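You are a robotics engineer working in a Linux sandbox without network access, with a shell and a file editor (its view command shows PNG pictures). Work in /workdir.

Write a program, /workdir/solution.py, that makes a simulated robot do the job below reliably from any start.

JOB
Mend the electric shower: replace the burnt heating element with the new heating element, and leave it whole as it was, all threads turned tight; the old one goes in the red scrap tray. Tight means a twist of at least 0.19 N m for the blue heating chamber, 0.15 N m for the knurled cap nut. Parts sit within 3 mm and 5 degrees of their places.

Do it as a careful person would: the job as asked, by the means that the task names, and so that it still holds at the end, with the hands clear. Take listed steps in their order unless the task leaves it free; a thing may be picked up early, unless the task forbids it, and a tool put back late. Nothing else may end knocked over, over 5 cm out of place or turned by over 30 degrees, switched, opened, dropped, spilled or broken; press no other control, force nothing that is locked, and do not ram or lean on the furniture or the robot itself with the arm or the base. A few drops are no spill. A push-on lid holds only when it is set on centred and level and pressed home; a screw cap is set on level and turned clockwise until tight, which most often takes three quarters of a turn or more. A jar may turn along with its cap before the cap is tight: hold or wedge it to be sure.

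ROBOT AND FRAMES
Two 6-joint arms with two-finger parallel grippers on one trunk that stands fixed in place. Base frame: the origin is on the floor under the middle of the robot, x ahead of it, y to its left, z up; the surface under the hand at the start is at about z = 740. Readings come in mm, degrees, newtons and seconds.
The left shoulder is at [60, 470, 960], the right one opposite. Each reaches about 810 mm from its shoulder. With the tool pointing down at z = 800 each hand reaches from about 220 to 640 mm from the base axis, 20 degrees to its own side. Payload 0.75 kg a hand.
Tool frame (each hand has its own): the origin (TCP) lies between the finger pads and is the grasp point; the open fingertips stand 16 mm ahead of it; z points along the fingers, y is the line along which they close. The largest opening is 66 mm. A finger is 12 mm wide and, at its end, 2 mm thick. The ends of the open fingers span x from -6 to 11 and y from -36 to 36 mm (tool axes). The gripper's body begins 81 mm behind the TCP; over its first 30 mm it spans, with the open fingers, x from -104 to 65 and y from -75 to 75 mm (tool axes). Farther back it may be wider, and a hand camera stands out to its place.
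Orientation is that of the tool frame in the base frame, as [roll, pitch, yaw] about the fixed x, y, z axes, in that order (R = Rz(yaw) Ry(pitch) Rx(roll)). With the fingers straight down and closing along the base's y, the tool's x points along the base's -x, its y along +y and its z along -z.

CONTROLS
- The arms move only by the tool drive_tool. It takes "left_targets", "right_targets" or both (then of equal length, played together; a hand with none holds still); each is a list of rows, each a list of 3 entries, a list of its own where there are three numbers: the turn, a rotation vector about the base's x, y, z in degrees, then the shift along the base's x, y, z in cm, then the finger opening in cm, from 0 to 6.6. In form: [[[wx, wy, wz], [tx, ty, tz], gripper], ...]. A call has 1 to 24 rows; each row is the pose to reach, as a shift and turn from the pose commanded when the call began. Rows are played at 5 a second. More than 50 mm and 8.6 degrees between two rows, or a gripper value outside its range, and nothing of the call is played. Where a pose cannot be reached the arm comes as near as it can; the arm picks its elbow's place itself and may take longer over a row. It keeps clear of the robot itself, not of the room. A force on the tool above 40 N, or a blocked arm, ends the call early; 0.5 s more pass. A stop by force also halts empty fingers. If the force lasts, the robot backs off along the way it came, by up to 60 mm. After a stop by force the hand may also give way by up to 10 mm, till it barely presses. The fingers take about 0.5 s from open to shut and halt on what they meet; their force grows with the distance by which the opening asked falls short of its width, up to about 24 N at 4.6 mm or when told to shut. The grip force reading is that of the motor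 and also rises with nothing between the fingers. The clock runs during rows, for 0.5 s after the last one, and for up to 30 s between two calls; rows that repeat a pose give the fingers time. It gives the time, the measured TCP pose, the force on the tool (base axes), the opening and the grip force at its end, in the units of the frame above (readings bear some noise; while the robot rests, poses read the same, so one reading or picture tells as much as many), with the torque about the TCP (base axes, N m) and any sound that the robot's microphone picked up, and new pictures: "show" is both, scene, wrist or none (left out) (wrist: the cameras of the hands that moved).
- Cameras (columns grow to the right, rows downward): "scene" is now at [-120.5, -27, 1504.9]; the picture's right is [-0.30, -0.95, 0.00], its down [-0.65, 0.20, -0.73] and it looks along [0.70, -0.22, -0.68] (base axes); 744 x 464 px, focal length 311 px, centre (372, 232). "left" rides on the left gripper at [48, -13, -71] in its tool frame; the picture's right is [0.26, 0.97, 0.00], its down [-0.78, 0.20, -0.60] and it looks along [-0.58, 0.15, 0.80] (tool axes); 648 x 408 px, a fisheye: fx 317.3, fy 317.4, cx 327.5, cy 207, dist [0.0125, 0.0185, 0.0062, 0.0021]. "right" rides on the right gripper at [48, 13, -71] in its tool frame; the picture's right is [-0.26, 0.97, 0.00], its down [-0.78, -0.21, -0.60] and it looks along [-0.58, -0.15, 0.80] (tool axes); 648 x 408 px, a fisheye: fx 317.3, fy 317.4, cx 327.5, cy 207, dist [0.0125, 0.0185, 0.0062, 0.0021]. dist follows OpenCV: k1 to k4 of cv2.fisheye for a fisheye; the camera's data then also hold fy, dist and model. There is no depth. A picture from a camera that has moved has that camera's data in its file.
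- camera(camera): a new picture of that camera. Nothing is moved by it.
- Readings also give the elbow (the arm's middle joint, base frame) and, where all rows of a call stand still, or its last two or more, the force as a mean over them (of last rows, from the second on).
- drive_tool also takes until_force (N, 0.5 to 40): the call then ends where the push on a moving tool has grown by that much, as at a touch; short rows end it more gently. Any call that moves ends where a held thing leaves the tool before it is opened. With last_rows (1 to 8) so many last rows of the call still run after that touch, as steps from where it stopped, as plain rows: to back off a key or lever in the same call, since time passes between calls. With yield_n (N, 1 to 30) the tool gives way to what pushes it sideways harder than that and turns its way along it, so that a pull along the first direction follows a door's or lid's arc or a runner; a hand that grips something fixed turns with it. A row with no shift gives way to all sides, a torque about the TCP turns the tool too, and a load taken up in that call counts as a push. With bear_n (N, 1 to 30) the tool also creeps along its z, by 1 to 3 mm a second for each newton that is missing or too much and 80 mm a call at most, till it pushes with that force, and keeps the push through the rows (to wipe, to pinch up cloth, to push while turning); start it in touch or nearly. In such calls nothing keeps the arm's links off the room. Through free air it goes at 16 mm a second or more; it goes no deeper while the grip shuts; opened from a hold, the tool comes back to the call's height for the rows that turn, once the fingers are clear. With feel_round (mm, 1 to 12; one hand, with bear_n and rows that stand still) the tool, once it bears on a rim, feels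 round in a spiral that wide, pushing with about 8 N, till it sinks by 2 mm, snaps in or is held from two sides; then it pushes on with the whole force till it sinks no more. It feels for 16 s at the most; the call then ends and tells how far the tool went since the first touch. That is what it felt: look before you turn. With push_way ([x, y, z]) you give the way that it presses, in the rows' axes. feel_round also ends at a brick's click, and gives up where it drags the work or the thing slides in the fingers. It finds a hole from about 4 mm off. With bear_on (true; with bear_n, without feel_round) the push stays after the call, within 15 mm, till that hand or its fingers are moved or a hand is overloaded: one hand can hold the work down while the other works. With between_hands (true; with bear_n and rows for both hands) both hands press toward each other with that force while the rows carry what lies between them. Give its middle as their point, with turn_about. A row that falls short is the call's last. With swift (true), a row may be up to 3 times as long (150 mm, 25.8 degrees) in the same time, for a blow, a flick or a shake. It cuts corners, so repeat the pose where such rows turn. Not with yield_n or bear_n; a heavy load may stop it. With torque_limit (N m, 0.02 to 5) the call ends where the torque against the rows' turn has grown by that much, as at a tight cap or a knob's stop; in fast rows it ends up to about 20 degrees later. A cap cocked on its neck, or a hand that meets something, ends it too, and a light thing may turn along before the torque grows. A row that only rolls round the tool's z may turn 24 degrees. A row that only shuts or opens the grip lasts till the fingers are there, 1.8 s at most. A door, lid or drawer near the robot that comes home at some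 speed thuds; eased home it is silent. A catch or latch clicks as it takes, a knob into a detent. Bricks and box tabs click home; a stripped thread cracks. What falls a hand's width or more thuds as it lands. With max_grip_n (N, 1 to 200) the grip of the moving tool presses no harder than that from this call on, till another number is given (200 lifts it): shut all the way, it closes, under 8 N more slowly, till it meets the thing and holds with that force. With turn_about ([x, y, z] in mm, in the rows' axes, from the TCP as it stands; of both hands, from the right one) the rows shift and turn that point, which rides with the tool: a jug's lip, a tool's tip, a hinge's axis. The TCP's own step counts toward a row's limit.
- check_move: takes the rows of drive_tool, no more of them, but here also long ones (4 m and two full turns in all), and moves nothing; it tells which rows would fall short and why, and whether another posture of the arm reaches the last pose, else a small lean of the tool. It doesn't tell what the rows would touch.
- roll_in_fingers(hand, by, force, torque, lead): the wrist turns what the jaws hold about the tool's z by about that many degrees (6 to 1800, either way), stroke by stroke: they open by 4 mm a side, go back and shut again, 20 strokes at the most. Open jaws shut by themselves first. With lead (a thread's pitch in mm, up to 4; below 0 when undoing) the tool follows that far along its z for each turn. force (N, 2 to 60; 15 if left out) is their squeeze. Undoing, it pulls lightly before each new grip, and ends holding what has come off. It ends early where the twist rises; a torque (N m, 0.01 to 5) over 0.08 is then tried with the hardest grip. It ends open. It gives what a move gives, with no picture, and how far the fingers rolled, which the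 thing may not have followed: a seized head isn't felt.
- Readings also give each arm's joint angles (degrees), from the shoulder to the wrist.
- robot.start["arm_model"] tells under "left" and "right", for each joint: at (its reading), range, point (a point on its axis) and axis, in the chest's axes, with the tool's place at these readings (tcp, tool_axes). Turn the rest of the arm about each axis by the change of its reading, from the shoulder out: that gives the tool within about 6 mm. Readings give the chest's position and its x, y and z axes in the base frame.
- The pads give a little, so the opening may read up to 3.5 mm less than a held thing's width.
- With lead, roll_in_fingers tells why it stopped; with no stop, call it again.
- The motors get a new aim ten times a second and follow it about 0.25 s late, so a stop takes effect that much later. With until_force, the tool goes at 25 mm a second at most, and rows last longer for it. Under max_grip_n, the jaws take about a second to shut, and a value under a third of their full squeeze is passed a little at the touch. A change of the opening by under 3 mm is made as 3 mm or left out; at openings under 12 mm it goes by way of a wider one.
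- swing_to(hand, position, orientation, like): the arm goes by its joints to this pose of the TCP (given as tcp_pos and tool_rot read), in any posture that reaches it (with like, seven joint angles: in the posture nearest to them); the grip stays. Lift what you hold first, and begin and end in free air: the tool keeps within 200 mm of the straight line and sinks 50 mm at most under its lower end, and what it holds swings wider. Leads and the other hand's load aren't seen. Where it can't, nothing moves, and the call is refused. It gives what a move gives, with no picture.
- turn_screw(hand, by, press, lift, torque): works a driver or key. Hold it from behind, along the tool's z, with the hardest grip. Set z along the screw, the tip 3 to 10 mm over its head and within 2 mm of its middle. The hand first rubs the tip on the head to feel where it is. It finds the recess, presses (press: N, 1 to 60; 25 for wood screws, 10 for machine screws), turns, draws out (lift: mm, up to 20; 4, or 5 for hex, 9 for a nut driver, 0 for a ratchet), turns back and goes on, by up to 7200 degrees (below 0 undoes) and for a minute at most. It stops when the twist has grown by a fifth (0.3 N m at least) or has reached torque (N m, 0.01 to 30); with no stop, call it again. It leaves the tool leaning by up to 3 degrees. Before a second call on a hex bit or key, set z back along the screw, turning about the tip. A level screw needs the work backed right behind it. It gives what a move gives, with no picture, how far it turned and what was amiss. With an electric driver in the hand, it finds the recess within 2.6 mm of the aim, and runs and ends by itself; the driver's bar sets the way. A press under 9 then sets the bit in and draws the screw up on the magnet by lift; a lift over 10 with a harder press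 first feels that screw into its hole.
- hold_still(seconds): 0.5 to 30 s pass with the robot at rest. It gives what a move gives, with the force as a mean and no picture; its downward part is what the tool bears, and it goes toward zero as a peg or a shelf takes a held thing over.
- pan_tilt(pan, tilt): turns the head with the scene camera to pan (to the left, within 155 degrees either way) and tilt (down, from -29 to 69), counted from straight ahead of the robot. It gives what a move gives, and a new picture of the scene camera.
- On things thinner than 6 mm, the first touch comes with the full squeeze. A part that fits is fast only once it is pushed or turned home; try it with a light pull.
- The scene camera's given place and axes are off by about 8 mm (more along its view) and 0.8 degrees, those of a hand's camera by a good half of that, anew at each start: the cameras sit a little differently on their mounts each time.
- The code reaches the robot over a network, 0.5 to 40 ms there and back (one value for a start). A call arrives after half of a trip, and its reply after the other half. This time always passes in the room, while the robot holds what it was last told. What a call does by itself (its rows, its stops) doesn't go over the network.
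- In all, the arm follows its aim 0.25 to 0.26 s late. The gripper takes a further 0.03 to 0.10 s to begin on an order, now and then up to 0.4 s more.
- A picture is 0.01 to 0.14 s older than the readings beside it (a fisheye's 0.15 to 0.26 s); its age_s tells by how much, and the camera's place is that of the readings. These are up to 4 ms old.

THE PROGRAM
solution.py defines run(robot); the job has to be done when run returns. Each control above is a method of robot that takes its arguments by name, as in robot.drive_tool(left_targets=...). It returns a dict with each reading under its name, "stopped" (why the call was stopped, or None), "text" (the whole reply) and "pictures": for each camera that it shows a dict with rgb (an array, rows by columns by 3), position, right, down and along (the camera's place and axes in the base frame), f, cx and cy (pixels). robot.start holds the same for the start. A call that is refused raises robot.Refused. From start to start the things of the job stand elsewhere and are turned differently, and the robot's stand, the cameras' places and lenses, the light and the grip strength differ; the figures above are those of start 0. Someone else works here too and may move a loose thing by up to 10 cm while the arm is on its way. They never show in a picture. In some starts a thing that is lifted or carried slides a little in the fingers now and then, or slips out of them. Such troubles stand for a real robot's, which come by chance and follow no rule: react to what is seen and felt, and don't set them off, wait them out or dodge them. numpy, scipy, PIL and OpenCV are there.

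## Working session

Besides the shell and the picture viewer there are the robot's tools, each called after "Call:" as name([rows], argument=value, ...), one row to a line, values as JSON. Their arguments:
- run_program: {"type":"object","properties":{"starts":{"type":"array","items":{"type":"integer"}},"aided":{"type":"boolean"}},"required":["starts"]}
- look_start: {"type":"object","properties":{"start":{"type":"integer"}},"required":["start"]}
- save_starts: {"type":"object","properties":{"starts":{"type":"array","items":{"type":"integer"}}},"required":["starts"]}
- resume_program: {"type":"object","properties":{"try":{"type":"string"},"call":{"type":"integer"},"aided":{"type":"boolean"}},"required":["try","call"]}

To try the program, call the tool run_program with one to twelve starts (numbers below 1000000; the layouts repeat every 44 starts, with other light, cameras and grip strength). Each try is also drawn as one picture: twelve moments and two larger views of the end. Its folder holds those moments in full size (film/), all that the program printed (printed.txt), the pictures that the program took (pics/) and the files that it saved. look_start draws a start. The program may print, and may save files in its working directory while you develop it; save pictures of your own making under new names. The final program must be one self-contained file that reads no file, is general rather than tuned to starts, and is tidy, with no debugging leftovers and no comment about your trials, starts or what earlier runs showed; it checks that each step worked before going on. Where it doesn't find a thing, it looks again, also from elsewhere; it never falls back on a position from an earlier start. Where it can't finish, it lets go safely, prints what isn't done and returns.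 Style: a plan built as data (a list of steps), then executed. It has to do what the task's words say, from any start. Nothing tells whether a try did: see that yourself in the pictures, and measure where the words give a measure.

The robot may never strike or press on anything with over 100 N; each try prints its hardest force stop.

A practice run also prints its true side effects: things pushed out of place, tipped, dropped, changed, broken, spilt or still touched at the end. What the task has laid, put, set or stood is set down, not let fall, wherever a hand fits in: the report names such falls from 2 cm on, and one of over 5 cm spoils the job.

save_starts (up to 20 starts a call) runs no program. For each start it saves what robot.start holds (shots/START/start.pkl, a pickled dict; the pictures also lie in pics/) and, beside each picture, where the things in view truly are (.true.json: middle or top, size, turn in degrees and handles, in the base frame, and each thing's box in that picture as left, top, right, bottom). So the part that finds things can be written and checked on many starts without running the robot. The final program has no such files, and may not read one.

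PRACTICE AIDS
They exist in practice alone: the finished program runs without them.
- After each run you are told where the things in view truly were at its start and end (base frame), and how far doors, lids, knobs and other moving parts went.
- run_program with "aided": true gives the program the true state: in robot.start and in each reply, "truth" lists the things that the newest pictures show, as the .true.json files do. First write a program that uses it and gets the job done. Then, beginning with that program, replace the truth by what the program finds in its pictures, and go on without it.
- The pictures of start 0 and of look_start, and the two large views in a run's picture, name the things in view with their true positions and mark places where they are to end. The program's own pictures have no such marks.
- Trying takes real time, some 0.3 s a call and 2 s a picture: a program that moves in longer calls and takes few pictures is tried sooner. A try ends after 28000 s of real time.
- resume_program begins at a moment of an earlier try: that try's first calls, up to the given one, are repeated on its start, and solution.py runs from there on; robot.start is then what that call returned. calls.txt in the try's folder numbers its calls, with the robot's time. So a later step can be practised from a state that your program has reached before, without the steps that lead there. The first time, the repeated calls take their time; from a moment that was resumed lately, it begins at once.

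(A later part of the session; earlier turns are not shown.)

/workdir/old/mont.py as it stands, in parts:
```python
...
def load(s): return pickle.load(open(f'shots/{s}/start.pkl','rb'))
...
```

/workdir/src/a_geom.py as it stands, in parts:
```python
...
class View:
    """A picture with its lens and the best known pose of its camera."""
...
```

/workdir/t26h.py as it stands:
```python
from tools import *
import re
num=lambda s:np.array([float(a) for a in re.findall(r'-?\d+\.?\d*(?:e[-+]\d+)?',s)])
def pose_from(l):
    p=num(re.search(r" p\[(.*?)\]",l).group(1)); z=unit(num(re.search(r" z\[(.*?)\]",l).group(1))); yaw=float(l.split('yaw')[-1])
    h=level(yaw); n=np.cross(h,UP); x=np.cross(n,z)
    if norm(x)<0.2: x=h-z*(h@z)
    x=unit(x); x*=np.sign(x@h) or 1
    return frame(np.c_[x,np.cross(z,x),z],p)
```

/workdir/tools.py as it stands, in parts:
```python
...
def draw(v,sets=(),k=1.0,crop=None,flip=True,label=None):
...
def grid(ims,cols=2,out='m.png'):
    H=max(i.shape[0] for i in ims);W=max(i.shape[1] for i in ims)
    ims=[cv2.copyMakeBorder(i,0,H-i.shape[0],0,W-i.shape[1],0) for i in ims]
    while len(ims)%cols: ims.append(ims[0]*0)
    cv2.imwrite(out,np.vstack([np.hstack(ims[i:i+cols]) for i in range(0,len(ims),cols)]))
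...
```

```bash
cd /workdir && sed -n 1560,1970p solution.py
```

```text
            self.pick_up(route.arm, part, grip)
            self.set_down(route, grip.opening)
        return route is not None

    # ---- after trouble

    def put_away(self, arm):
        if arm.load and arm.width > 6:
            self.lift(arm)
            self.set_down(Route(0, arm, (), (arm.pose @ arm.load.hold)[2, 2] > 0.7), min(arm.width + 20, OPEN))

    def lower_in_place(self, arm):
        if arm.load and arm.width > 6:
            height = carry(arm.pose @ arm.load.hold, arm.load.bulk)[:, 2].min() - BENCH
            arm.lower(raised(arm.pose, -height), height, 12)

    def open_and_rise(self, arm):
        part, arm.load = arm.load, None
        if part:
            part.lose(arm.pose @ part.hold)
        if part or arm.pose[2, 3] < 1000:
            arm.relax()
            arm.grip(min(max(arm.width + 12, arm.opening), OPEN))
            arm.follow(arm.upward(arm.joints, arm.pose[2, 3] + HOVER))

    def recover(self):
        """Set down what a hand still holds, at worst where it is; open the hands and lift them clear."""
        for arm, remedy in product(self.arms, (self.put_away, self.put_away, self.lower_in_place, self.open_and_rise)):
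            try:
                remedy(arm)
            except Exception as trouble:
                print(f"trouble (letting go): {trouble}")


# ---------------------------------------------------------------- the job

STROKE_END = 160.0
# Height over the plate's holes, roll, outward lean and sideways lean of the tool.
PLATE_VIEWS = ((95, 0, 0, 0), (80, -75, 0, 0), (80, 0, 0, 18), (80, 0, 15, 0), (80, 0, 0, -18), (80, 75, 0, 0),
               (70, 0, 0, 0), (120, 0, 25, 0), (120, 50, 0, 0), (120, -50, 0, 0))


class Job(Hands):
    """The steps of the repair. Each starts from whatever state the parts are in, so it can be repeated."""

    def __init__(self, robot):
        self.nut = Nut("cap nut", NUT, tone=(-0.1, 0, 0.05))
        self.plate = Plate("spray plate", PLATE, tone=(0.3, 0.45, 0.55))
        self.chamber = Chamber("heating chamber", CHAMBER, tone=(-0.3, 0.15, 0.45))
        self.burnt = Element("burnt element", ELEMENT, tone=(-0.5, -0.45, -0.4))
        self.new = Element("new element", ELEMENT, tone=(0.12, 0.2, 0.23))
        super().__init__(robot, [self.burnt, self.new, self.chamber, self.plate, self.nut])

    # ---- getting to know the bench

    def place_shower(self, pose):
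        self.base.pose = self.socket.pose = pose
        for part in (self.burnt, self.chamber, self.plate, self.nut):
            part.pose, part.fitted = self.seat_of(part), True

    def find_the_shower(self):
        self.clear_hands()
        for pan, tilt in ((8, 54), (30, 56), (-15, 50)):
            view = self.scene(self.robot.pan_tilt(pan=pan, tilt=tilt))
            pose = find_shower(view)
            if pose is not None:
                self.place_shower(pose)
                self.tray.pose = find_tray(view)
                self.bench.read(view)
                return
        raise Trouble("the shower is not in sight")

    def plate_view(self, arm, holes, height, roll, lean, side):
        """Tool pose for a look at the plate; from afar it leans more, rolled round so that its camera looks down."""
        for extra in (0, 15, 30, 42):
            rolled = np.copysign(150 - 0.6 * abs(roll), roll + side) if extra > 15 else roll
            tool = arm.facing(holes[:3, 3] + height * UP, rolled, lean + extra)
            tool[:3, :3] = turn(side * level(heading(tool[:3, 3] - arm.shoulder))) @ tool[:3, :3]
            if norm(gap(tool, arm.within_reach(tool, 8))[:2]) < 95:
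                break
        return arm.within_reach(tool, 8)

    def calibrate_on_plate(self, arm):
        """Look at the plate from several sides and fit the errors of an arm to that; gives the plate's pose or None."""
        plate, sightings = self.plate, []
        holes = plate.pose @ plate.holes
        for attitude in PLATE_VIEWS:
            tool = self.plate_view(arm, holes, *attitude)
            if len(sightings) < 7 and self.rate(arm, tool, OPEN, back=0 * UP) < np.inf:
                self.reach_out(arm, tool)
                view = arm.look()
                pose = plate.sight([view], [holes @ inv(plate.holes)], 24 if sightings else 36, None).pose
                if pose is not None:
                    sightings.append((view, inv(view.pose) @ pose @ plate.holes))
                if pose is not None and len(sightings) == 1:
                    holes = frame(rot_z(heading(pose[:, 0])), np.r_[(pose @ plate.holes)[:2, 3], holes[2, 3]])
        return calibrate(arm, sightings, holes) @ inv(plate.holes) if len(sightings) >= 4 else None

    def measure_the_shower(self):
        """The plate's holes place the shower exactly and calibrate the left arm."""
        pose = self.calibrate_on_plate(self.left)
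        if pose is None:
            raise Trouble("the spray plate cannot be made out")
        self.plate.yaw, shift = heading(pose[:, 0]), (pose[:3, 3] - self.base.pose[:3, 3]) * [1, 1, 0]
        self.scene_shift += shift
        self.place_shower(shifted(self.base.pose, shift))
        self.survey()

    def match_the_right_arm(self):
        """Where the right hand can see the plate too, calibrate it so that it agrees with the left."""
        pose = self.calibrate_on_plate(self.right)
        if pose is not None:
            self.right.stand = self.plate.pose @ inv(pose)

    # ---- taking apart

    def set_aside(self, part, may_wait=False):
        """Get a part, from the shower or wherever it is, to stand where the left hand can take it from above."""
        left, right = self.arms
        from_above = self.cheapest_grip(left, part, part.grips()[::2])
        for _ in range(7):
            if part.pose is None:
                self.find(part)
            if part.fitted and part.pitch:
                self.unscrew(part)
                self.set_down(Route(0, left, (), True, later=from_above), part.opening)
                continue
            if part.pose[2, 2] > 0.99 and not self.over_shower(part, part.pose) and from_above(part.pose) < np.inf:
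                return
            raising, flat = part.raising_grips(), part.flat_grips()
            to_raise, to_shift = (self.cheapest_grip(left, part, grips)
                                  for grips in (raising, sorted(flat, key=lambda grip: grip.cost)[:2]))
            routes = [Route(0, left, raising, True, later=from_above),
                      Route(25, left, flat, False, later=to_raise),
                      Route(30, right, [] if part.lying else raising, True, later=from_above),
                      Route(45, right, flat, False, later=lambda pose: min(to_raise(pose), 25 + to_shift(pose)))]
            if not self.transfer(part, routes):
                if may_wait:
                    return
                if not part.fitted:
                    part.pose = None
                raise Trouble(f"no hand can get at the {part.name}")
        raise Trouble(f"the {part.name} will not stand")

    def regrip(self, part, angle):
        """Open, wind the wrist to an angle, and take the part on its thread again."""
        arm = self.left
        tool = arm.wound(carry(part.pose, [0, 0, part.grip]), angle)
        arm.grip(part.opening)
        if norm(gap(arm.pose, tool)[:3]) > 12:
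            self.reach_out(arm, raised(tool, HOVER))
            arm.settle(arm.within_reach(raised(tool, HOVER)), 1.5, 4)
            self.come_down(arm, tool, 1.8, 2.2)
        else:
            arm.roll(angle)
            self.check(arm)
            arm.settle(tool, 1.8, 2.2)
        self.shut_on(arm, part, part.width)

    def comes_off(self, part):
        """A light pull on the part that the left hand grips on its thread."""
        arm = self.left
        start = arm.pose
        pull = np.clip(norm((start[:3, 3] - arm.shoulder)[:2]) / 45, 6.5, 11)
        arm.follow(arm.line(raised(start, pull), 4), free=False)
        rise = arm.pose[2, 3] - start[2, 3]
        if arm.width < 6:
            arm.load = None
            part.lose(self.seat_of(part))
            raise Trouble(f"the {part.name} slipped from the fingers")
        if not arm.stopped and rise > 3.5 and rise + arm.force[2] > -2:
            return True
        arm.relax()
        return False

    def unscrew(self, part):
        """Turn a part off its thread and lift it clear."""
        arm, rise = self.left, part.pitch * 2 * STROKE_END / 360
        for _ in range(part.turns + 5):
            self.regrip(part, -STROKE_END)
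            hold = inv(arm.pose) @ part.pose
            arm.roll(STROKE_END, sink=-rise)
            self.check(arm)
            to_go = self.seat_of(part)[2, 3] + part.pitch * part.turns - part.pose[2, 3] - rise
            part.pose = raised(part.pose, rise + min(0, to_go))
            if to_go < part.pitch and self.comes_off(part):
                part.pose = arm.pose @ hold
                self.take_hold(arm, part)
                self.lift(arm)
                return
        raise Trouble(f"the {part.name} does not come off")

    def note_the_socket(self):
        """The burnt element shows how the pins stand."""
        arm, part, yaws = self.left, self.burnt, []
        for roll in (0, 80, -80):
            self.reach_out(arm, arm.facing(part.pose[:3, 3] + 85 * UP, roll))
            pose = part.sight_at_rest(arm.look(), [part.swung(yaw) for yaw in range(0, 180, 6)], 1.5, 0.3)
            yaws += [] if pose is None else [heading(pose[:, 0])]
            for yaw in yaws[:-1]:
                if abs(wrap(yaws[-1] - yaw, 180)) < 6:
                    part.yaw = self.new.yaw = yaw + wrap(yaws[-1] - yaw, 180) / 2
                    part.pose = self.seat_of(part)
                    return
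        raise Trouble("the burnt element cannot be made out")

    def in_tray(self, part):
        return self.tray.pose is not None and distance_to(TRAY_HOLLOW, carry(inv(self.tray.pose), part.middle())) < -3

    def scrap(self, part):
        """Put a part in the tray, and see that it lies there."""
        left, right = self.arms
        for _ in range(5):
            if part.pose is None:
                self.find(part)
            if self.in_tray(part):
                part.lose()
                view = self.look_for(part, np.r_[part.last_seen[:2], BENCH + TRAY_FLOOR], 18, SURE)
                if view is None:
                    raise Trouble(f"the {part.name} is not where it was put")
                if not self.place_tray(view):
                    self.survey()
                if self.in_tray(part):
                    return
            if self.tray.pose is None:
                self.survey()
            if self.tray.pose is None:
                raise Trouble("the tray is not in sight")
            grips, standing = (part.flat_grips(), False) if part.lying else (part.grips((0, 15, 30, 45, 55)), True)
            routes = [Route(0, left, grips, standing, True),
                      Route(60, right, [] if part.fitted else grips, standing, True),
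                      Route(120, left, grips, standing, later=self.cheapest_grip(right, part, grips[:48:5]))]
            if not self.transfer(part, routes):
                if not part.fitted:
                    part.lose()
                raise Trouble(f"no hand gets the {part.name} to the tray")
        raise Trouble(f"the {part.name} does not stay in the tray")

    # ---- putting together

    def aligned(self, part, seat, hold):
        """Tool pose that has a part, held so, on a seat; for a thread, upright and wound back."""
        if not part.pitch:
            return seat @ inv(hold)
        tool = self.left.wound(seat[:3, 3], STROKE_END)
        return shifted(tool, seat[:3, 3] - (tool @ hold)[:3, 3])

    def fetch(self, part):
        """Take up a part and bring it over its seat; gives the seat, turned as suits the hand."""
        arm, options = self.left, [(np.inf, None, None)]
        self.set_aside(part)
        for grip, yaw in product(part.grips(), (0, 180) if part is self.new else (0,)):
            seat = self.seat_of(part) @ frame(rot_z(yaw))
            tool = self.aligned(part, seat, grip.hold)
            cost = self.rate_grip(arm, part, part.pose, grip) + self.rate(arm, tool, grip.opening, [part], 0 * UP)
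            if cost < np.inf:
                options.append((cost + abs(arm.solve(tool)[5] - arm.solve(part.pose @ grip.tool)[5]) / 25, grip, seat))
        _, grip, seat = cheapest(options)
        if grip is None:
            raise Trouble(f"the {part.name} cannot be brought to the shower")
        self.pick_up(arm, part, grip)
        self.reach_out(arm, raised(self.aligned(part, seat, part.hold), self.above_shower() - seat[2, 3]))
        return seat

    def set_on(self, part):
        """Fetch a part and lower it onto its seat, or the start of its thread; the hand keeps hold of it."""
        arm, seat, threaded = self.left, self.fetch(part), part.pitch * part.turns
        arm.snapped = False

        def is_on():
            return arm.snapped or (arm.pose @ part.hold)[2, 3] < seat[2, 3] + threaded + 3.5 and arm.width > 6

        for _ in range(3):
            if not self.measure_hold(arm) or slope(part.hold) > (4 if part.pitch else 12):
                raise Trouble(f"the {part.name} lies askew in the fingers")
            tool = self.aligned(part, seat, part.hold)
            arm.settle(arm.within_reach(raised(tool, arm.pose[2, 3] - tool[2, 3])), 1.5, 4, 3)
            self.move(arm, raised(tool, part.meets + 9), step=5, until_force=10)
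            arm.settle(raised(tool, part.meets + 3.5), 0.6, 2.2)
            arm.lower(raised(tool, threaded), part.meets - threaded, 6)
            if not is_on():
                self.measure_hold(arm)
            if not is_on():
                arm.play([arm.command] * 3, bear_n=8, feel_round=3)
            if is_on():
                return
            self.move(arm, raised(tool, part.meets + 16), step=6)
        raise Trouble(f"the {part.name} does not go on")

    def leave(self, part):
        """Let go of a part that is home and rise clear; if it does not sit right, take it off again."""
        arm, seat = self.left, self.seat_of(part)
        self.let_go(arm, part, part.opening, seat)
        part.fitted = True
        self.move(arm, arm.wound(seat[:3, 3] + (part.grip + HOVER + 5) * UP, arm.joints[5]), step=12)

        def sits_right():
            return pose is not None and np.abs(pose[:3, 3] - seat[:3, 3]).max() < 2.5 and slope(pose) < 3.5

        view = arm.look()
        pose = part.sight([view], [seat], 0, SNUG).pose
        if not sits_right():
            views = self.second_view(part, part.middle(), view)
            pose = part.sight(views, [seat, raised(seat, 5)], 6, [2, 2, 3, 4, 4, 4]).pose
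        if pose is None:
            part.lose()
            raise Trouble(f"the {part.name} is not to be seen in its place")
        if not sits_right():
            part.pose = pose
            self.set_aside(part)
            raise Trouble(f"the {part.name} did not sit right")

    def plug_in(self, part):
        arm = self.left
        self.set_on(part)
        arm.bear(24)
        if not arm.snapped:
            arm.bear(32)
        if not arm.snapped:
            raise Trouble(f"the {part.name} does not snap in")
        self.leave(part)

    def lay_on(self, part):
        self.set_on(part)
        self.leave(part)

    def tighten(self, part):
        """Turn on in small steps till the twist is there; tells whether it came before the wrist's end."""
        arm = self.left
        for _ in range(20):
            if arm.joints[5] < 3 - STROKE_END:
                break
            arm.roll(arm.command[5] - 2.5)
            if arm.torque[2] > part.tight:
                return True
        return False

    def screw_on(self, part):
        """Screw a part on, briskly while its thread is known to have turns to go, and tighten it."""
        arm, seat = self.left, self.seat_of(part)
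        if part.pose is None:
            self.find(part)
        if part.fitted:
            height, brisk = part.pose[2, 3] - seat[2, 3], 0
            self.regrip(part, STROKE_END)
            self.take_hold(arm, part)
        else:
            height, brisk = part.pitch * part.turns, part.turns * 360 - 50
            self.set_on(part)
        arm.bear(5)
        for stroke in range(part.turns + 6):
            if stroke:
                self.regrip(part, STROKE_END)
            start = arm.joints[5]
            for end, step in ((np.clip(start - brisk, -STROKE_END, start), 22), (-STROKE_END, 8), (-STROKE_END, 8)):
                if arm.joints[5] - end > 5 and not (arm.stopped and arm.joints[5] < start - 1):
                    arm.roll(end, step, part.pitch * (arm.joints[5] - end) / 360, torque_limit=0.15)
            tight = bool(arm.stopped) and self.tighten(part)
            if tight:
                self.leave(part)
                return
            height, brisk = height - part.pitch * (start - arm.joints[5]) / 360, brisk - (start - arm.joints[5])
            if not stroke and self.comes_off(part):
                raise Trouble(f"the {part.name} did not catch its thread")
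            arm.load, part.pose, part.fitted = None, raised(seat, max(0, height)), True
        self.set_aside(part)
        raise Trouble(f"the {part.name} does not come tight")

    def clear_hands(self):
        for arm in self.arms:
            self.park(arm)


def attempt(job, title, step, details):
    """Try a step a few times, with the hands freed after any kind of failure; tells whether it worked."""
    for _ in range(8):
        try:
            step(*details)
            return True
        except Exception as trouble:
            print(f"trouble ({title}): {trouble}")
            job.recover()
    return False


def run(robot):
    job = Job(robot)
    plan = [
        ("find the shower", job.find_the_shower, ()),
        ("measure the shower", job.measure_the_shower, ()),
        ("match the right arm to the left", job.match_the_right_arm, ()),
        ("stand the new element ready", job.set_aside, (job.new, True)),
        ("take off the cap nut", job.set_aside, (job.nut,)),
        ("take off the spray plate", job.set_aside, (job.plate,)),
        ("take off the heating chamber", job.set_aside, (job.chamber,)),
        ("see how the burnt element sits", job.note_the_socket, ()),
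        ("put the burnt element in the scrap tray", job.scrap, (job.burnt,)),
        ("plug in the new element", job.plug_in, (job.new,)),
        ("screw on the heating chamber", job.screw_on, (job.chamber,)),
        ("set on the spray plate", job.lay_on, (job.plate,)),
        ("screw on the cap nut", job.screw_on, (job.nut,)),
        ("take the hands clear", job.clear_hands, ()),
    ]
    for number, (title, step, details) in enumerate(plan):
        if not attempt(job, title, step, details):
            print("not done:", "; ".join(title for title, _, _ in plan[number:]))
            attempt(job, *plan[-1])
            return
        print("done:", title)
```

```bash
cd /workdir && cat tools.py && cat t12.py && cat src/dbg* && cat mk.sh && ls runs/035_start10129 && ls runs/035_start10129/pics | tail -30 && ls runs/035_start8101/pics | wc -l
```

```text
import sys,glob,os,importlib.util
src=''.join(open(f).read() for f in sorted(glob.glob('/workdir/src/[a-z]_*.py')))+open('/workdir/src/dbg.py').read()
exec(src); OFFLINE=True
def lv(f):
    d=pickle.load(open(f,'rb')); v=View.__new__(View); v.__dict__.update(d); v.file=f
    if 'tool' not in d: v.tool=forward(v.hand,v.joints+v.offsets)
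    return v
def lvs(pat): return [lv(f) for f in sorted(glob.glob(pat))]
def circ(r,z,n=120):
    a=np.arange(n)*2*np.pi/n; return np.c_[r*np.cos(a),r*np.sin(a),np.full(n,float(z))]
def rzmap(items,rs,zs,n=120):
    """items: (view, pose of the axis frame)"""
    M=np.zeros((len(zs),len(rs)));W=M.copy()
    a=np.arange(n)*2*np.pi/n
    for v,P in items:
        g=cv2.GaussianBlur(np.log(v.rgb.astype(np.float32)+20),(0,0),0.7)
        X=np.stack([rs[None,:,None]*np.cos(a)+0*zs[:,None,None],rs[None,:,None]*np.sin(a)+0*zs[:,None,None],zs[:,None,None]+0*rs[None,:,None]+0*a],-1)
        uv=v.pixels(carry(P,X)); t=np.roll(uv,-1,2)-np.roll(uv,1,2); nn=np.stack([t[...,1],-t[...,0]],-1); nn/=norm(nn,axis=-1,keepdims=True)+1e-9
        d=sample(g,uv+nn*0.7)-sample(g,uv-nn*0.7); d=ndimage.uniform_filter1d(d,7,axis=2,mode='wrap')
        ok=v.shows(uv); M+=(np.minimum(np.abs(d).max(-1),0.06)*ok).sum(2); W+=ok.sum(2)
    return M/np.maximum(W,1)
def showrz(M,rs,zs,out='m.png',k=3):
    im=cv2.applyColorMap(np.uint8(255*np.clip((M-np.percentile(M,20))/(M.max()-np.percentile(M,20)),0,1))[::-1],cv2.COLORMAP_TURBO); im=cv2.resize(im,None,fx=k,fy=k,interpolation=0)
    for r in np.arange(np.ceil(rs[0]/5)*5,rs[-1],5): x=int((r-rs[0])/(rs[1]-rs[0])*k); cv2.putText(im,str(int(r)),(x-6,12),0,0.4,(255,255,255)); cv2.line(im,(x,14),(x,20),(255,255,255))
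    for z in np.arange(np.ceil(zs[0]/5)*5,zs[-1],5): y=int((zs[-1]-z)/(zs[1]-zs[0])*k); cv2.putText(im,str(int(z)),(8,y+4),0,0.4,(255,255,255)); cv2.line(im,(0,y),(6,y),(255,255,255))
    cv2.imwrite(out,im)
    mx=(M==ndimage.maximum_filter(M,9)); pk=sorted([(M[i,j],rs[j],zs[i]) for i,j in zip(*np.nonzero(mx))],reverse=True)[:16]
    print(' '.join(f'(r{r:.1f} z{z:.1f} {m:.3f})' for m,r,z in pk))
def draw(v,sets=(),k=1.0,crop=None,flip=True,label=None):
    im=v.rgb[:,:,::-1].copy(); o=np.zeros(2)
    if crop is not None:
        c,h=crop; x0=int(np.clip(c[0]-h,0,im.shape[1]-2*h)); y0=int(np.clip(c[1]-h,0,im.shape[0]-2*h)); im=im[y0:y0+2*h,x0:x0+2*h]; o=np.array([x0,y0])
    im=cv2.resize(im,None,fx=k,fy=k,interpolation=cv2.INTER_CUBIC if k>=1 else cv2.INTER_AREA)
    for i,X in enumerate(sets):
        X=np.asarray(X); uv=v.pixels(X) if X.shape[-1]==3 else X
        for p in (uv.reshape(-1,2)-o+0.5)*k-0.5:
            if np.abs(p).max()<1e4: cv2.circle(im,(int(round(p[0]*16)),int(round(p[1]*16))),14,[(0,255,0),(0,0,255),(255,0,255),(255,255,0),(0,255,255)][i%5],-1,cv2.LINE_AA,4)
    if flip and v.dist is not None: im=im[::-1,::-1].copy()
    cv2.putText(im,label or os.path.basename(getattr(v,'file','    '))[:-4],(4,14),0,0.5,(0,255,255),1)
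    return im
def grid(ims,cols=2,out='m.png'):
    H=max(i.shape[0] for i in ims);W=max(i.shape[1] for i in ims)
    ims=[cv2.copyMakeBorder(i,0,H-i.shape[0],0,W-i.shape[1],0) for i in ims]
    while len(ims)%cols: ims.append(ims[0]*0)
    cv2.imwrite(out,np.vstack([np.hstack(ims[i:i+cols]) for i in range(0,len(ims),cols)]))
if __name__=='__main__':
    grid([draw(lv(f),k=float(sys.argv[2])) for f in sys.argv[3:]],int(sys.argv[1]))
def start(s): return pickle.load(open(f'/workdir/shots/{s}/start.pkl','rb'))
def truth(s):
    import json
    T={}
    for c in ('scene','left','right'):
        for t in json.load(open(f'/workdir/shots/{s}/pics/000_{c}.true.json'))['things']: T[t['name']]=t
    return T
def planpic(v,z=740,x=(150,800),y=(-450,600),res=1.5):
    X=np.stack(np.meshgrid(np.arange(x[1],x[0],-res),np.arange(y[1],y[0],-res),[z],indexing='ij'),-1)[:,:,0]
    uv=v.pixels(X); im=sample(v.rgb,uv)*v.shows(uv)[...,None]; im=im[:,:,::-1].astype(np.uint8).copy()
    for gx in range(200,x[1],100): cv2.putText(im,str(gx),(0,int((x[1]-gx)/res)),0,0.4,(0,255,255))
    for gy in range(-400,y[1],100):
        cv2.putText(im,str(gy),(int((y[1]-gy)/res),10),0,0.4,(0,255,255))
        for gx in range(200,x[1],100): cv2.circle(im,(int((y[1]-gy)/res),int((x[1]-gx)/res)),1,(0,255,255),-1)
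    return im

def fitdraw(v,shape,pose,k=2.5,h=70,label=None):
    p,w=outline(shape,v,pose); return draw(v,[carry(pose,p)],k=k,crop=(v.pixels(carry(pose,[0,0,shape[-1][3]/2])),h),label=label)

class NoRobot:
    def __init__(s, st): s.start = st
def loadjob(f, s=0):
    job = Job(NoRobot(start(s))); put_state(job, pickle.load(open(f, 'rb'))); return job

def rejob(f):
    job=loadjob(f); h=job.bench.heights; job.bench.read(job.bench.view); return job
from tools import *
def showmap(job, label=''):
    b=job.bench; im=np.zeros(CELLS.shape[:2]+(3,),np.uint8)
    im[b.bare]=(150,150,150); im[b.hidden]=(90,40,0); im[b.heights>0]=np.c_[np.zeros((b.heights>0).sum()),np.clip(255-b.heights[b.heights>0],0,255),np.full((b.heights>0).sum(),255)]
    for t in b.standing():
        for h in (3,20,50,80): im[t.distance(on_cells(BENCH+h).reshape(-1,3)).reshape(im.shape[:2])<0]=(0,200,0)
    d=norm(CELLS-shoulder('left')[:2],axis=2); im[np.abs(d-590)<1.5]=(255,255,255)
    im=im[::-1,::-1][60:,:].copy()
    for gx in range(200,760,100):
        for gy in range(-500,700,100):
            i,j=cell_of(np.array([gx,gy])); cv2.circle(im,(719-int(j),319-int(i)),2,(255,0,255),-1)
            if gx==200: cv2.putText(im,str(gy),(719-int(j)-10,12),0,0.35,(255,255,255))
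        cv2.putText(im,str(gx),(0,319-int(i)),0,0.35,(255,255,255))
    cv2.putText(im,label,(30,30),0,0.5,(255,255,255))
    return im
if __name__=='__main__':
    ims=[]
    for f in sys.argv[1:]:
        job=loadjob(f); ims+= [showmap(job,f), planpic(job.bench.view,x=(120,760),y=(-600,700),res=2)]
    grid(ims,2)
import pickle, time, os
SPENT = {}
import builtins
def print(*a, file=None, **k):
    if file is not None: return builtins.print(*a, file=file, **k)
    s = ' '.join(str(x) for x in a)
    if OFFLINE or s.startswith(('trouble', 'not done')): builtins.print(s[:230 if OFFLINE else 110])
    if not OFFLINE: builtins.print(s, file=open('log.txt', 'a'))
OFFLINE = False
np.set_printoptions(precision=2, suppress=True, linewidth=220)
KEPT = [0]
TAG = ['']
RESUME = None
def keep(view, arm=None):
    KEPT[0] += 1
    d = dict(view.__dict__); d.pop('arm', None)
    if arm is not None:
        d.update(hand=arm.hand, offsets=arm.offsets, mount=arm.mount, given_mount=arm.given_mount, truth=arm.reply.get('truth'), t=arm.reply['t'], hold=None if arm.load is None else arm.load.hold)
    print(f'   [v{KEPT[0]:03d}]')
    pickle.dump(d, open(f'v{KEPT[0]:03d}_{TAG[0]}.pkl', 'wb'))
def desc(T): return '-' if T is None else f"p{T[:3,3]} z{T[:3,2]} yaw{heading(T[:,0]):.1f}"
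def st(a, tag=''):
    r = a.reply; P = a.pose
    print(f"{tag} t={r['t']} {a.hand} p{P[:3,3]} tilt{P[:2,2]*57.3} F{a.force} T{a.torque} w{a.width}", (r['stopped'] or '')[:60])
    tru(r)
def extra(r):
    skip = ('t:', 'left_', 'right_', 'chest', 'head pan', 'left joints', 'right joints', 'stops so far')
    return ' | '.join(l for l in r['text'].split('\n') if not l.startswith(skip))
LAST = {}
def tru(r):
    for t in r.get('truth') or []:
        if any(n in t['name'] for n in ('nut', 'plate', 'chamber', 'element', 'tray')):
            s = f"{t.get('centre')} yaw {t.get('yaw')} tilt {t.get('tilt')}"
            if LAST.get(t['name']) != s: LAST[t['name']] = s; print('      T', t['name'], s)
def trace(a, n, options):
    r = a.reply; P = a.pose; e = extra(r)
    with open('trace.txt', 'a') as f:
        print(f"#{a.robot.n} t={r['t']} {a.hand[0]} n{n} {options or ''} p{P[:3,3]} z{P[:3,2]} j{np.round(a.joints,1)} lag{a.joints-a.command} F{a.force} T{a.torque} w{a.width} {e}", file=f)
    if e and 'as much as was asked' not in e and 'amount asked' not in e or 'ound' in e.replace('round',''): print('   NOTE', r['t'], e[:250])
class Proxy:
    """Counts calls so that a try can be resumed."""
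    def __init__(s, robot): s.robot, s.n, s.start, s.Refused = robot, 0, robot.start, robot.Refused
    def __getattr__(s, name):
        f = getattr(s.robot, name)
        def g(**k):
            t0 = time.time(); r = f(**k); s.n += 1; s.t = r.get('t')
            e = SPENT.setdefault(name, [0, 0.0]); e[0] += 1; e[1] += round(time.time() - t0, 2)
            return r
        return g
def dump_state(job):
    plain = lambda o, skip: {k: v for k, v in o.__dict__.items() if k not in skip}
    return dict(arms={a.hand: plain(a, ('robot', 'load', 'reply')) for a in job.arms},
                things={t.name: {k: v for k, v in t.__dict__.items() if k in ('pose', 'fitted', 'hold', 'last_seen', 'yaw')} for t in job.bench.things},
                bench=plain(job.bench, ('things', 'tones', 'view', 'first_view')), shift=job.scene_shift,
                views=[v and plain(v, ('tones',)) for v in (job.bench.first_view, job.bench.view)])
def put_state(job, d):
    for a in job.arms: a.__dict__.update(d['arms'][a.hand])
    for t in job.bench.things: t.__dict__.update(d['things'][t.name])
    job.bench.__dict__.update(d['bench']); job.scene_shift = d['shift']
    def mk(x):
        if x is None: return None
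        v = View.__new__(View); v.__dict__.update(x); return v
    job.bench.first_view, job.bench.view = map(mk, d['views'])
def checkpoint(job, robot, number, title):
    TAG[0] = f's{number:02d}'
    pickle.dump(dict(dump_state(job), n=robot.n, kept=KEPT[0], number=number), open(f'state_{number:02d}.pkl', 'wb'))
    print(f'=== {number} {title}: call {robot.n} t={robot.__dict__.get("t")} cpu={time.process_time():.0f}')
    return number >= STOP
STOP = 99
def resume(job, robot):
    if RESUME is None: return 0
    d = pickle.load(open(RESUME, 'rb')); put_state(job, d); robot.n = d['n']; KEPT[0] = d['kept']
    return d['number']

def unexpected(e, robot):
    if not isinstance(e, Trouble):
        import traceback
        print('trouble UNEXPECTED', repr(e)); print(traceback.format_exc())
#!/bin/bash
# mk.sh [state file to resume from]
cat src/[a-z]_*.py src/dbg.py > solution.py
[ -n "$1" ] && echo "RESUME = '/workdir/$1'" >> solution.py
python3 -c "import ast;ast.parse(open('solution.py').read())"
calls.txt
film
film.png
pics
printed.txt
solution.py
482_scene.json
482_scene.png
486_left.json
486_left.png
489_left.json
489_left.png
500_scene.json
500_scene.png
504_left.json
504_left.png
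508_scene.json
508_scene.png
511_left.json
511_left.png
515_scene.json
515_scene.png
518_left.json
518_left.png
522_scene.json
522_scene.png
525_left.json
525_left.png
529_scene.json
529_scene.png
533_left.json
533_left.png
537_scene.json
537_scene.png
540_left.json
540_left.png
432
```

```bash
cd /workdir && cat t34.py inj.py ed.py; grep -n "DEBUG" src/*.py | head -80; tail -5 runs/035_start10129/calls.txt | cut -c1-300
```

```text
from tools import *
import tools, builtins, re
from t26h import pose_from
tools.print=lambda *a,**k:None
def place_all(job):
    out=[]; left=job.left
    for part in (job.new,job.nut,job.plate,job.chamber):
        if part is job.new: part.pose=None; hold=part.grips()[0].hold
        else: hold=part.grips()[0].hold; part.fitted=False; part.pose=None
        c,g=job.best_goal(Route(0,left,(),True,later=job.cheapest_grip(left,part,part.grips()[::2])),part,hold,part.opening)
        part.pose=g; out.append(f'{c:.0f}@{None if g is None else g[:2,3].round().astype(int)}')
    out.append('| later '+' '.join(f'{job.cheapest_grip(left,p,p.grips()[::2])(p.pose):.0f}' for p in (job.new,job.nut,job.plate,job.chamber) if p.pose is not None))
    return ' '.join(out)
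if __name__=='__main__':
    for d in sorted(glob.glob('runs/02[5-9]_*')+glob.glob('runs/03*')):
        n=int(d.split('start')[1])
        if n%44 not in [int(a) for a in sys.argv[1:]] or not os.path.exists(d+'/state_04.pkl'): continue
        job=loadjob(d+'/state_04.pkl')
        L=[l for l in open(d+'/log.txt').read().split('=== 4')[0].split('\n') if 'sight new' in l and 'p[' in l]
        stood=job.new.pose
        job.new.pose=next((pose_from(l) for l in L if float(re.search(r'\(([\d.]+)',l).group(1))>0.56),stood)
        job.bench.read(job.bench.view); job.bench.heights[norm(CELLS-job.new.middle()[:2],axis=2)<39]=0
        t=time.time(); builtins.print(n%44,d[5:],place_all(job),f'{time.time()-t:.0f}s',flush=True)

# injected slips (practice only)
_follow = Arm.follow
INJ = dict(left=2, rng=None)
def follow(self, path, free=True, **options):
    if INJ['rng'] is None: INJ['rng'] = np.random.default_rng(int(abs(sum(self.robot.start['left_tcp_pos'])) * 10))
    rng = INJ['rng']
    if self.load and TAG[0] >= FROM and INJ['left'] and self.width > 6 and len(path) >= 3 and self.load.name in NAMES and rng.random() < CHANCE:
        INJ['left'] -= 1
        k = rng.integers(1, len(path) + 1)
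        _follow(self, path[:k], free, **options)
        print('trouble INJECT', self.load.name, ((self.pose @ self.load.hold)[:3, 3] - JOB[0].base.pose[:3, 3]).round())
        self.play([self.command] * 4, min(self.width + 7, OPEN)); self.play([self.command] * 4); self.play([self.command] * 3, 0)
        return
    _follow(self, path, free, **options)
Arm.follow = follow
JOB = []
_init = Job.__init__
def init(self, robot): _init(self, robot); JOB.append(self)
Job.__init__ = init
NAMES = ('cap nut', 'spray plate', 'heating chamber', 'burnt element', 'new element'); CHANCE = 0.13; FROM = 's08'
def sub(f,a,b,n=1):
    f='/workdir/src/'+f
    s=open(f).read(); assert s.count(a)>=1,(f,a)
    if n==1: assert s.count(a)==1,(f,a,s.count(a))
    open(f,'w').write(s.replace(a,b))
def between(f,a,b,new):
    f='/workdir/src/'+f
    s=open(f).read(); assert s.count(a)==1,(f,a,s.count(a)); i=s.index(a); j=s.index(b,i+len(a)) if b else len(s)
    open(f,'w').write(s[:i]+new+s[j:])
src/b_arm.py:106:        self.reply = reply  # DEBUG
src/b_arm.py:174:            trace(self, len(part), options)  # DEBUG
src/b_arm.py:310:        keep(view, self)  # DEBUG
src/c_plate.py:81:    print("cal", arm.hand, fit.x, np.abs(fit.fun[:-12]).reshape(-1, 6).max(0), len(sightings))  # DEBUG
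src/e_bench.py:61:    print("shower", [(round(q, 2), p[:2, 3], round(float(score[cell_of(p[:, 3])]), 2)) for q, p in fits])  # DEBUG
src/e_bench.py:83:    print("tray", round(float(best[0]), 2), best[1][:2, 3], heading(best[1][:, 0]))  # DEBUG
src/e_bench.py:96:            print("   tray rim", round(quality, 2), desc(seen), is_red(sample(view.tones, floor)).mean())  # DEBUG
src/e_bench.py:221:        print("patches", [(p, round(float(c), 2), t) for c, p, t in sorted(zip(costs, places, off_tone), key=lambda x: x[0])[:3]])  # DEBUG
src/f_parts.py:92:        print("   sight", self.name, [(round(fit[0], 2), round(float(fit[1][2, 2]), 2)) for fit in fits[:5]], desc(fits[0][1] if fits else None))  # DEBUG
src/f_parts.py:157:                    print("   sight", self.name, desc(pose))  # DEBUG
src/g_hands.py:118:        print("   choose", part.name, round(best[0], 1), best[1] and (best[1].arm.hand, best[1].cost, desc(part.pose @ best[2].tool), best[2].opening))  # DEBUG
src/g_hands.py:148:                    if margin < 17 or tucked: print("   way", margin, tucked, height)  # DEBUG
src/g_hands.py:196:        keep(view)  # DEBUG
src/g_hands.py:300:            print("   hold changed by", gap(arm.pose @ part.hold, seen.pose))  # DEBUG
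src/g_hands.py:362:        st(arm, f"   gripped {arm.pose[:3, 3] - tool()[:3, 3]}")  # DEBUG
src/g_hands.py:409:        st(arm, f"   set down {tool[:3, 3]} {sure}")  # DEBUG
src/g_hands.py:456:                unexpected(trouble, self.robot)  # DEBUG
src/h_job.py:71:        print("shower at", desc(pose), "shift", shift)  # DEBUG
src/h_job.py:81:            print("right stand", desc(self.right.stand), gap(pose, self.plate.pose))  # DEBUG
src/h_job.py:135:        st(arm, f"   pulled {rise:.1f}")  # DEBUG
src/h_job.py:249:            st(arm, f"   over {tool[:3, 3]}")  # DEBUG
src/h_job.py:251:            st(arm, f"   on {tool[2, 3] + threaded:.1f}")  # DEBUG
src/h_job.py:256:                st(arm, f"   felt")  # DEBUG
src/h_job.py:274:        print("   seated?", None if pose is None else gap(seat, pose))  # DEBUG
src/h_job.py:278:            print("   seated??", None if pose is None else gap(seat, pose))  # DEBUG
src/h_job.py:293:        st(arm, f"   pressed {arm.snapped}")  # DEBUG
src/h_job.py:309:            st(arm, f"   tighten {arm.joints[5]:.1f}")  # DEBUG
src/h_job.py:334:            st(arm, f"   stroke to {arm.joints[5]:.1f}")  # DEBUG
src/h_job.py:337:                print("   turns left", (brisk + 50 - start + arm.joints[5]) / 360)  # DEBUG
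src/h_job.py:360:            unexpected(trouble, job.robot)  # DEBUG
src/h_job.py:366:    robot = Proxy(robot)  # DEBUG
src/h_job.py:384:    first = resume(job, robot)  # DEBUG
src/h_job.py:386:        if number < first: continue  # DEBUG
src/h_job.py:387:        if checkpoint(job, robot, number, title): return  # DEBUG
src/h_job.py:393:    print(SPENT)  # DEBUG
493 783.0 s drive_tool
494 783.1 s camera
495 784.4 s drive_tool
496 785.7 s drive_tool
497 789.1 s drive_tool
```

```bash
cd /workdir && ls runs/035_start8101/pics/*.png | xargs -n1 basename | tr '\n' ' ' | cut -c1-3000; echo; cat runs/035_start8101/pics/000_scene.json; sed -n '130,200p' runs/035_start8101/calls.txt | tr '\n' ';'
```

```text
000_left.png 000_right.png 000_scene.png 004_scene.png 008_left.png 012_left.png 016_left.png 019_left.png 023_left.png 026_left.png 030_left.png 032_scene.png 038_right.png 043_right.png 046_right.png 050_right.png 054_right.png 058_right.png 063_right.png 065_scene.png 069_left.png 074_left.png 086_left.png 096_left.png 110_left.png 172_left.png 183_left.png 200_scene.png 201_scene.png 206_left.png 209_left.png 212_scene.png 216_left.png 221_left.png 224_left.png 227_left.png 232_left.png 236_left.png 242_left.png 247_left.png 251_left.png 254_left.png 259_right.png 262_right.png 268_left.png 271_left.png 275_left.png 278_left.png 281_left.png 284_left.png 287_left.png 292_left.png 297_left.png 301_left.png 305_left.png 309_left.png 313_left.png 317_left.png 320_scene.png 323_left.png 327_left.png 334_scene.png 335_scene.png 338_left.png 341_left.png 344_scene.png 350_left.png 355_left.png 359_left.png 363_left.png 367_left.png 371_left.png 381_scene.png 382_scene.png 386_left.png 389_left.png 391_scene.png 395_left.png 399_left.png 402_left.png 405_left.png 408_left.png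 411_left.png 416_left.png 420_left.png 423_left.png 428_right.png 433_right.png 438_left.png 442_left.png 445_left.png 448_left.png 452_left.png 455_left.png 458_left.png 462_left.png 466_left.png 469_left.png 472_left.png 477_left.png 481_left.png 484_left.png 487_scene.png 490_left.png 495_left.png 500_scene.png 501_scene.png 504_left.png 507_left.png 509_scene.png 513_left.png 517_left.png 520_left.png 523_left.png 526_left.png 529_left.png 534_left.png 540_left.png 543_left.png 548_left.png 553_left.png 558_left.png 562_left.png 566_left.png 569_left.png 572_left.png 575_left.png 578_left.png 582_left.png 587_left.png 592_left.png 595_left.png 600_left.png 604_left.png 608_left.png 611_scene.png 614_left.png 618_left.png 624_scene.png 625_scene.png 628_left.png 631_left.png 633_scene.png 639_left.png 644_left.png 647_left.png 651_left.png 655_left.png 658_left.png 662_left.png 667_left.png 671_left.png 674_left.png 677_left.png 682_left.png 687_left.png 690_left.png 693_left.png 696_left.png 699_left.png 703_left.png 706_left.png 710_left.png 715_left.png 718_left.png 721_left.png 725_left.png 729_left.png 733_left.png 737_scene.png 740_left.png 744_left.png 749_scene.png 750_scene.png 753_left.png 756_left.png 758_scene.png 762_left.png 766_left.png 769_left.png 772_left.png 775_left.png 778_left.png 782_left.png 787_left.png 790_left.png 795_right.png 798_right.png 803_left.png 807_left.png 810_left.png 813_left.png 816_left.png 819_left.png 822_left.png 826_left.png 830_left.png 834_left.png 837_left.png 841_left.png 845_left.png 848_left.png 851_scene.png 854_left.png 858_left.png 864_scene.png 865_scene.png 869_left.png 872_left.png 875_scene.png 881_left.png 886_left.png 889_left.png 895_left.png 899_left.png 902_left.png 

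{"position": [-130.0, -14.4, 1487.3], "right": [-0.1851, -0.9827, 0.0], "down": [-0.8031, 0.1513, -0.5764], "along": [0.5664, -0.1067, -0.8172], "f": 322.7, "cx": 372.0, "cy": 232.0, "age_s": 0.044}130 202.3 s drive_tool;131 205.9 s drive_tool;132 207.3 s drive_tool;133 208.0 s drive_tool;134 209.1 s drive_tool;135 212.6 s drive_tool;136 213.5 s drive_tool;137 214.4 s drive_tool;138 218.2 s drive_tool;139 219.5 s drive_tool;140 221.2 s drive_tool;141 225.0 s drive_tool;142 225.9 s drive_tool;143 226.6 s drive_tool;144 226.6 s camera;145 227.8 s drive_tool;146 229.7 s drive_tool;147 230.4 s drive_tool;148 231.3 s drive_tool;149 232.6 s drive_tool;150 238.2 s drive_tool;151 241.1 s drive_tool;152 241.8 s drive_tool;153 241.8 s camera;154 242.8 s drive_tool;155 245.3 s drive_tool;156 246.2 s drive_tool;157 247.1 s drive_tool;158 248.0 s drive_tool;159 248.9 s drive_tool;160 249.8 s drive_tool;161 250.8 s drive_tool;162 252.2 s drive_tool;163 253.9 s drive_tool;164 255.6 s drive_tool;165 257.5 s drive_tool;166 258.2 s drive_tool;167 261.6 s drive_tool;168 262.5 s drive_tool;169 262.5 s camera;170 263.4 s camera;171 267.9 s drive_tool;172 268.8 s drive_tool;173 269.7 s drive_tool;174 270.4 s drive_tool;175 270.4 s camera;176 274.0 s drive_tool;177 274.7 s drive_tool;178 274.7 s camera;179 282.4 s drive_tool;180 282.4 s camera;181 288.0 s drive_tool;182 288.9 s drive_tool;183 289.6 s drive_tool;184 289.6 s camera;185 295.1 s drive_tool;186 298.0 s drive_tool;187 298.7 s drive_tool;188 298.7 s camera;189 307.8 s drive_tool;190 308.5 s drive_tool;191 308.5 s camera;192 312.1 s drive_tool;193 312.8 s drive_tool;194 312.8 s camera;195 315.5 s drive_tool;196 316.4 s drive_tool;197 317.1 s drive_tool;198 317.1 s camera;199 319.7 s drive_tool;200 320.4 s drive_tool;
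```

```bash
cd /workdir && ls runs/035_start10129/pics/*.png | xargs -n1 basename | tr '\n' ' '; cat runs/035_start10129/pics/540_left.json
```

```text
000_left.png 000_right.png 000_scene.png 004_scene.png 008_left.png 012_left.png 016_left.png 019_left.png 023_left.png 026_left.png 030_left.png 034_scene.png 039_right.png 044_right.png 048_right.png 052_right.png 057_right.png 062_right.png 066_right.png 070_scene.png 075_left.png 083_right.png 102_right.png 114_left.png 131_left.png 194_left.png 203_left.png 212_left.png 247_left.png 255_left.png 258_left.png 261_left.png 273_left.png 285_right.png 295_right.png 297_right.png 308_scene.png 309_scene.png 313_left.png 317_left.png 322_left.png 325_left.png 329_left.png 340_left.png 356_left.png 360_left.png 370_left.png 401_left.png 406_left.png 423_scene.png 429_left.png 434_left.png 443_left.png 456_left.png 463_left.png 468_left.png 482_scene.png 486_left.png 489_left.png 500_scene.png 504_left.png 508_scene.png 511_left.png 515_scene.png 518_left.png 522_scene.png 525_left.png 529_scene.png 533_left.png 537_scene.png 540_left.png {"position": [350.0, 298.7, 958.7], "right": [0.1343, 0.9903, -0.0335], "down": [0.7933, -0.0872, 0.6025], "along": [0.5938, -0.1076, -0.7974], "f": 317.3, "cx": 327.5, "cy": 207.0, "fy": 317.4, "dist": [0.0125, 0.0185, 0.0062, 0.0021], "model": "fisheye", "age_s": 0.208}
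```

```bash
cd /workdir && cat > t40.py <<'E'
from tools import *
import json
def pv(run, name):
    d=json.load(open(f'/workdir/runs/{run}/pics/{name}.json')); d['rgb']=cv2.imread(f'/workdir/runs/{run}/pics/{name}.png')[:,:,::-1].copy()
    v=View(d); v.file=name+'.png'; return v
if __name__=='__main__':
    grid([draw(pv(sys.argv[1],n),k=float(sys.argv[3])) for n in sys.argv[4:]],int(sys.argv[2]))
E
python3 t40.py 035_start8101 3 0.8 183_left 206_left 209_left 216_left 221_left 224_left 227_left 350_left 355_left && cp m.png m1.png && python3 t40.py 035_start8101 3 0.8 854_left 858_left 869_left 872_left 881_left 886_left 889_left 895_left 902_left
```

```text
(no output)
```

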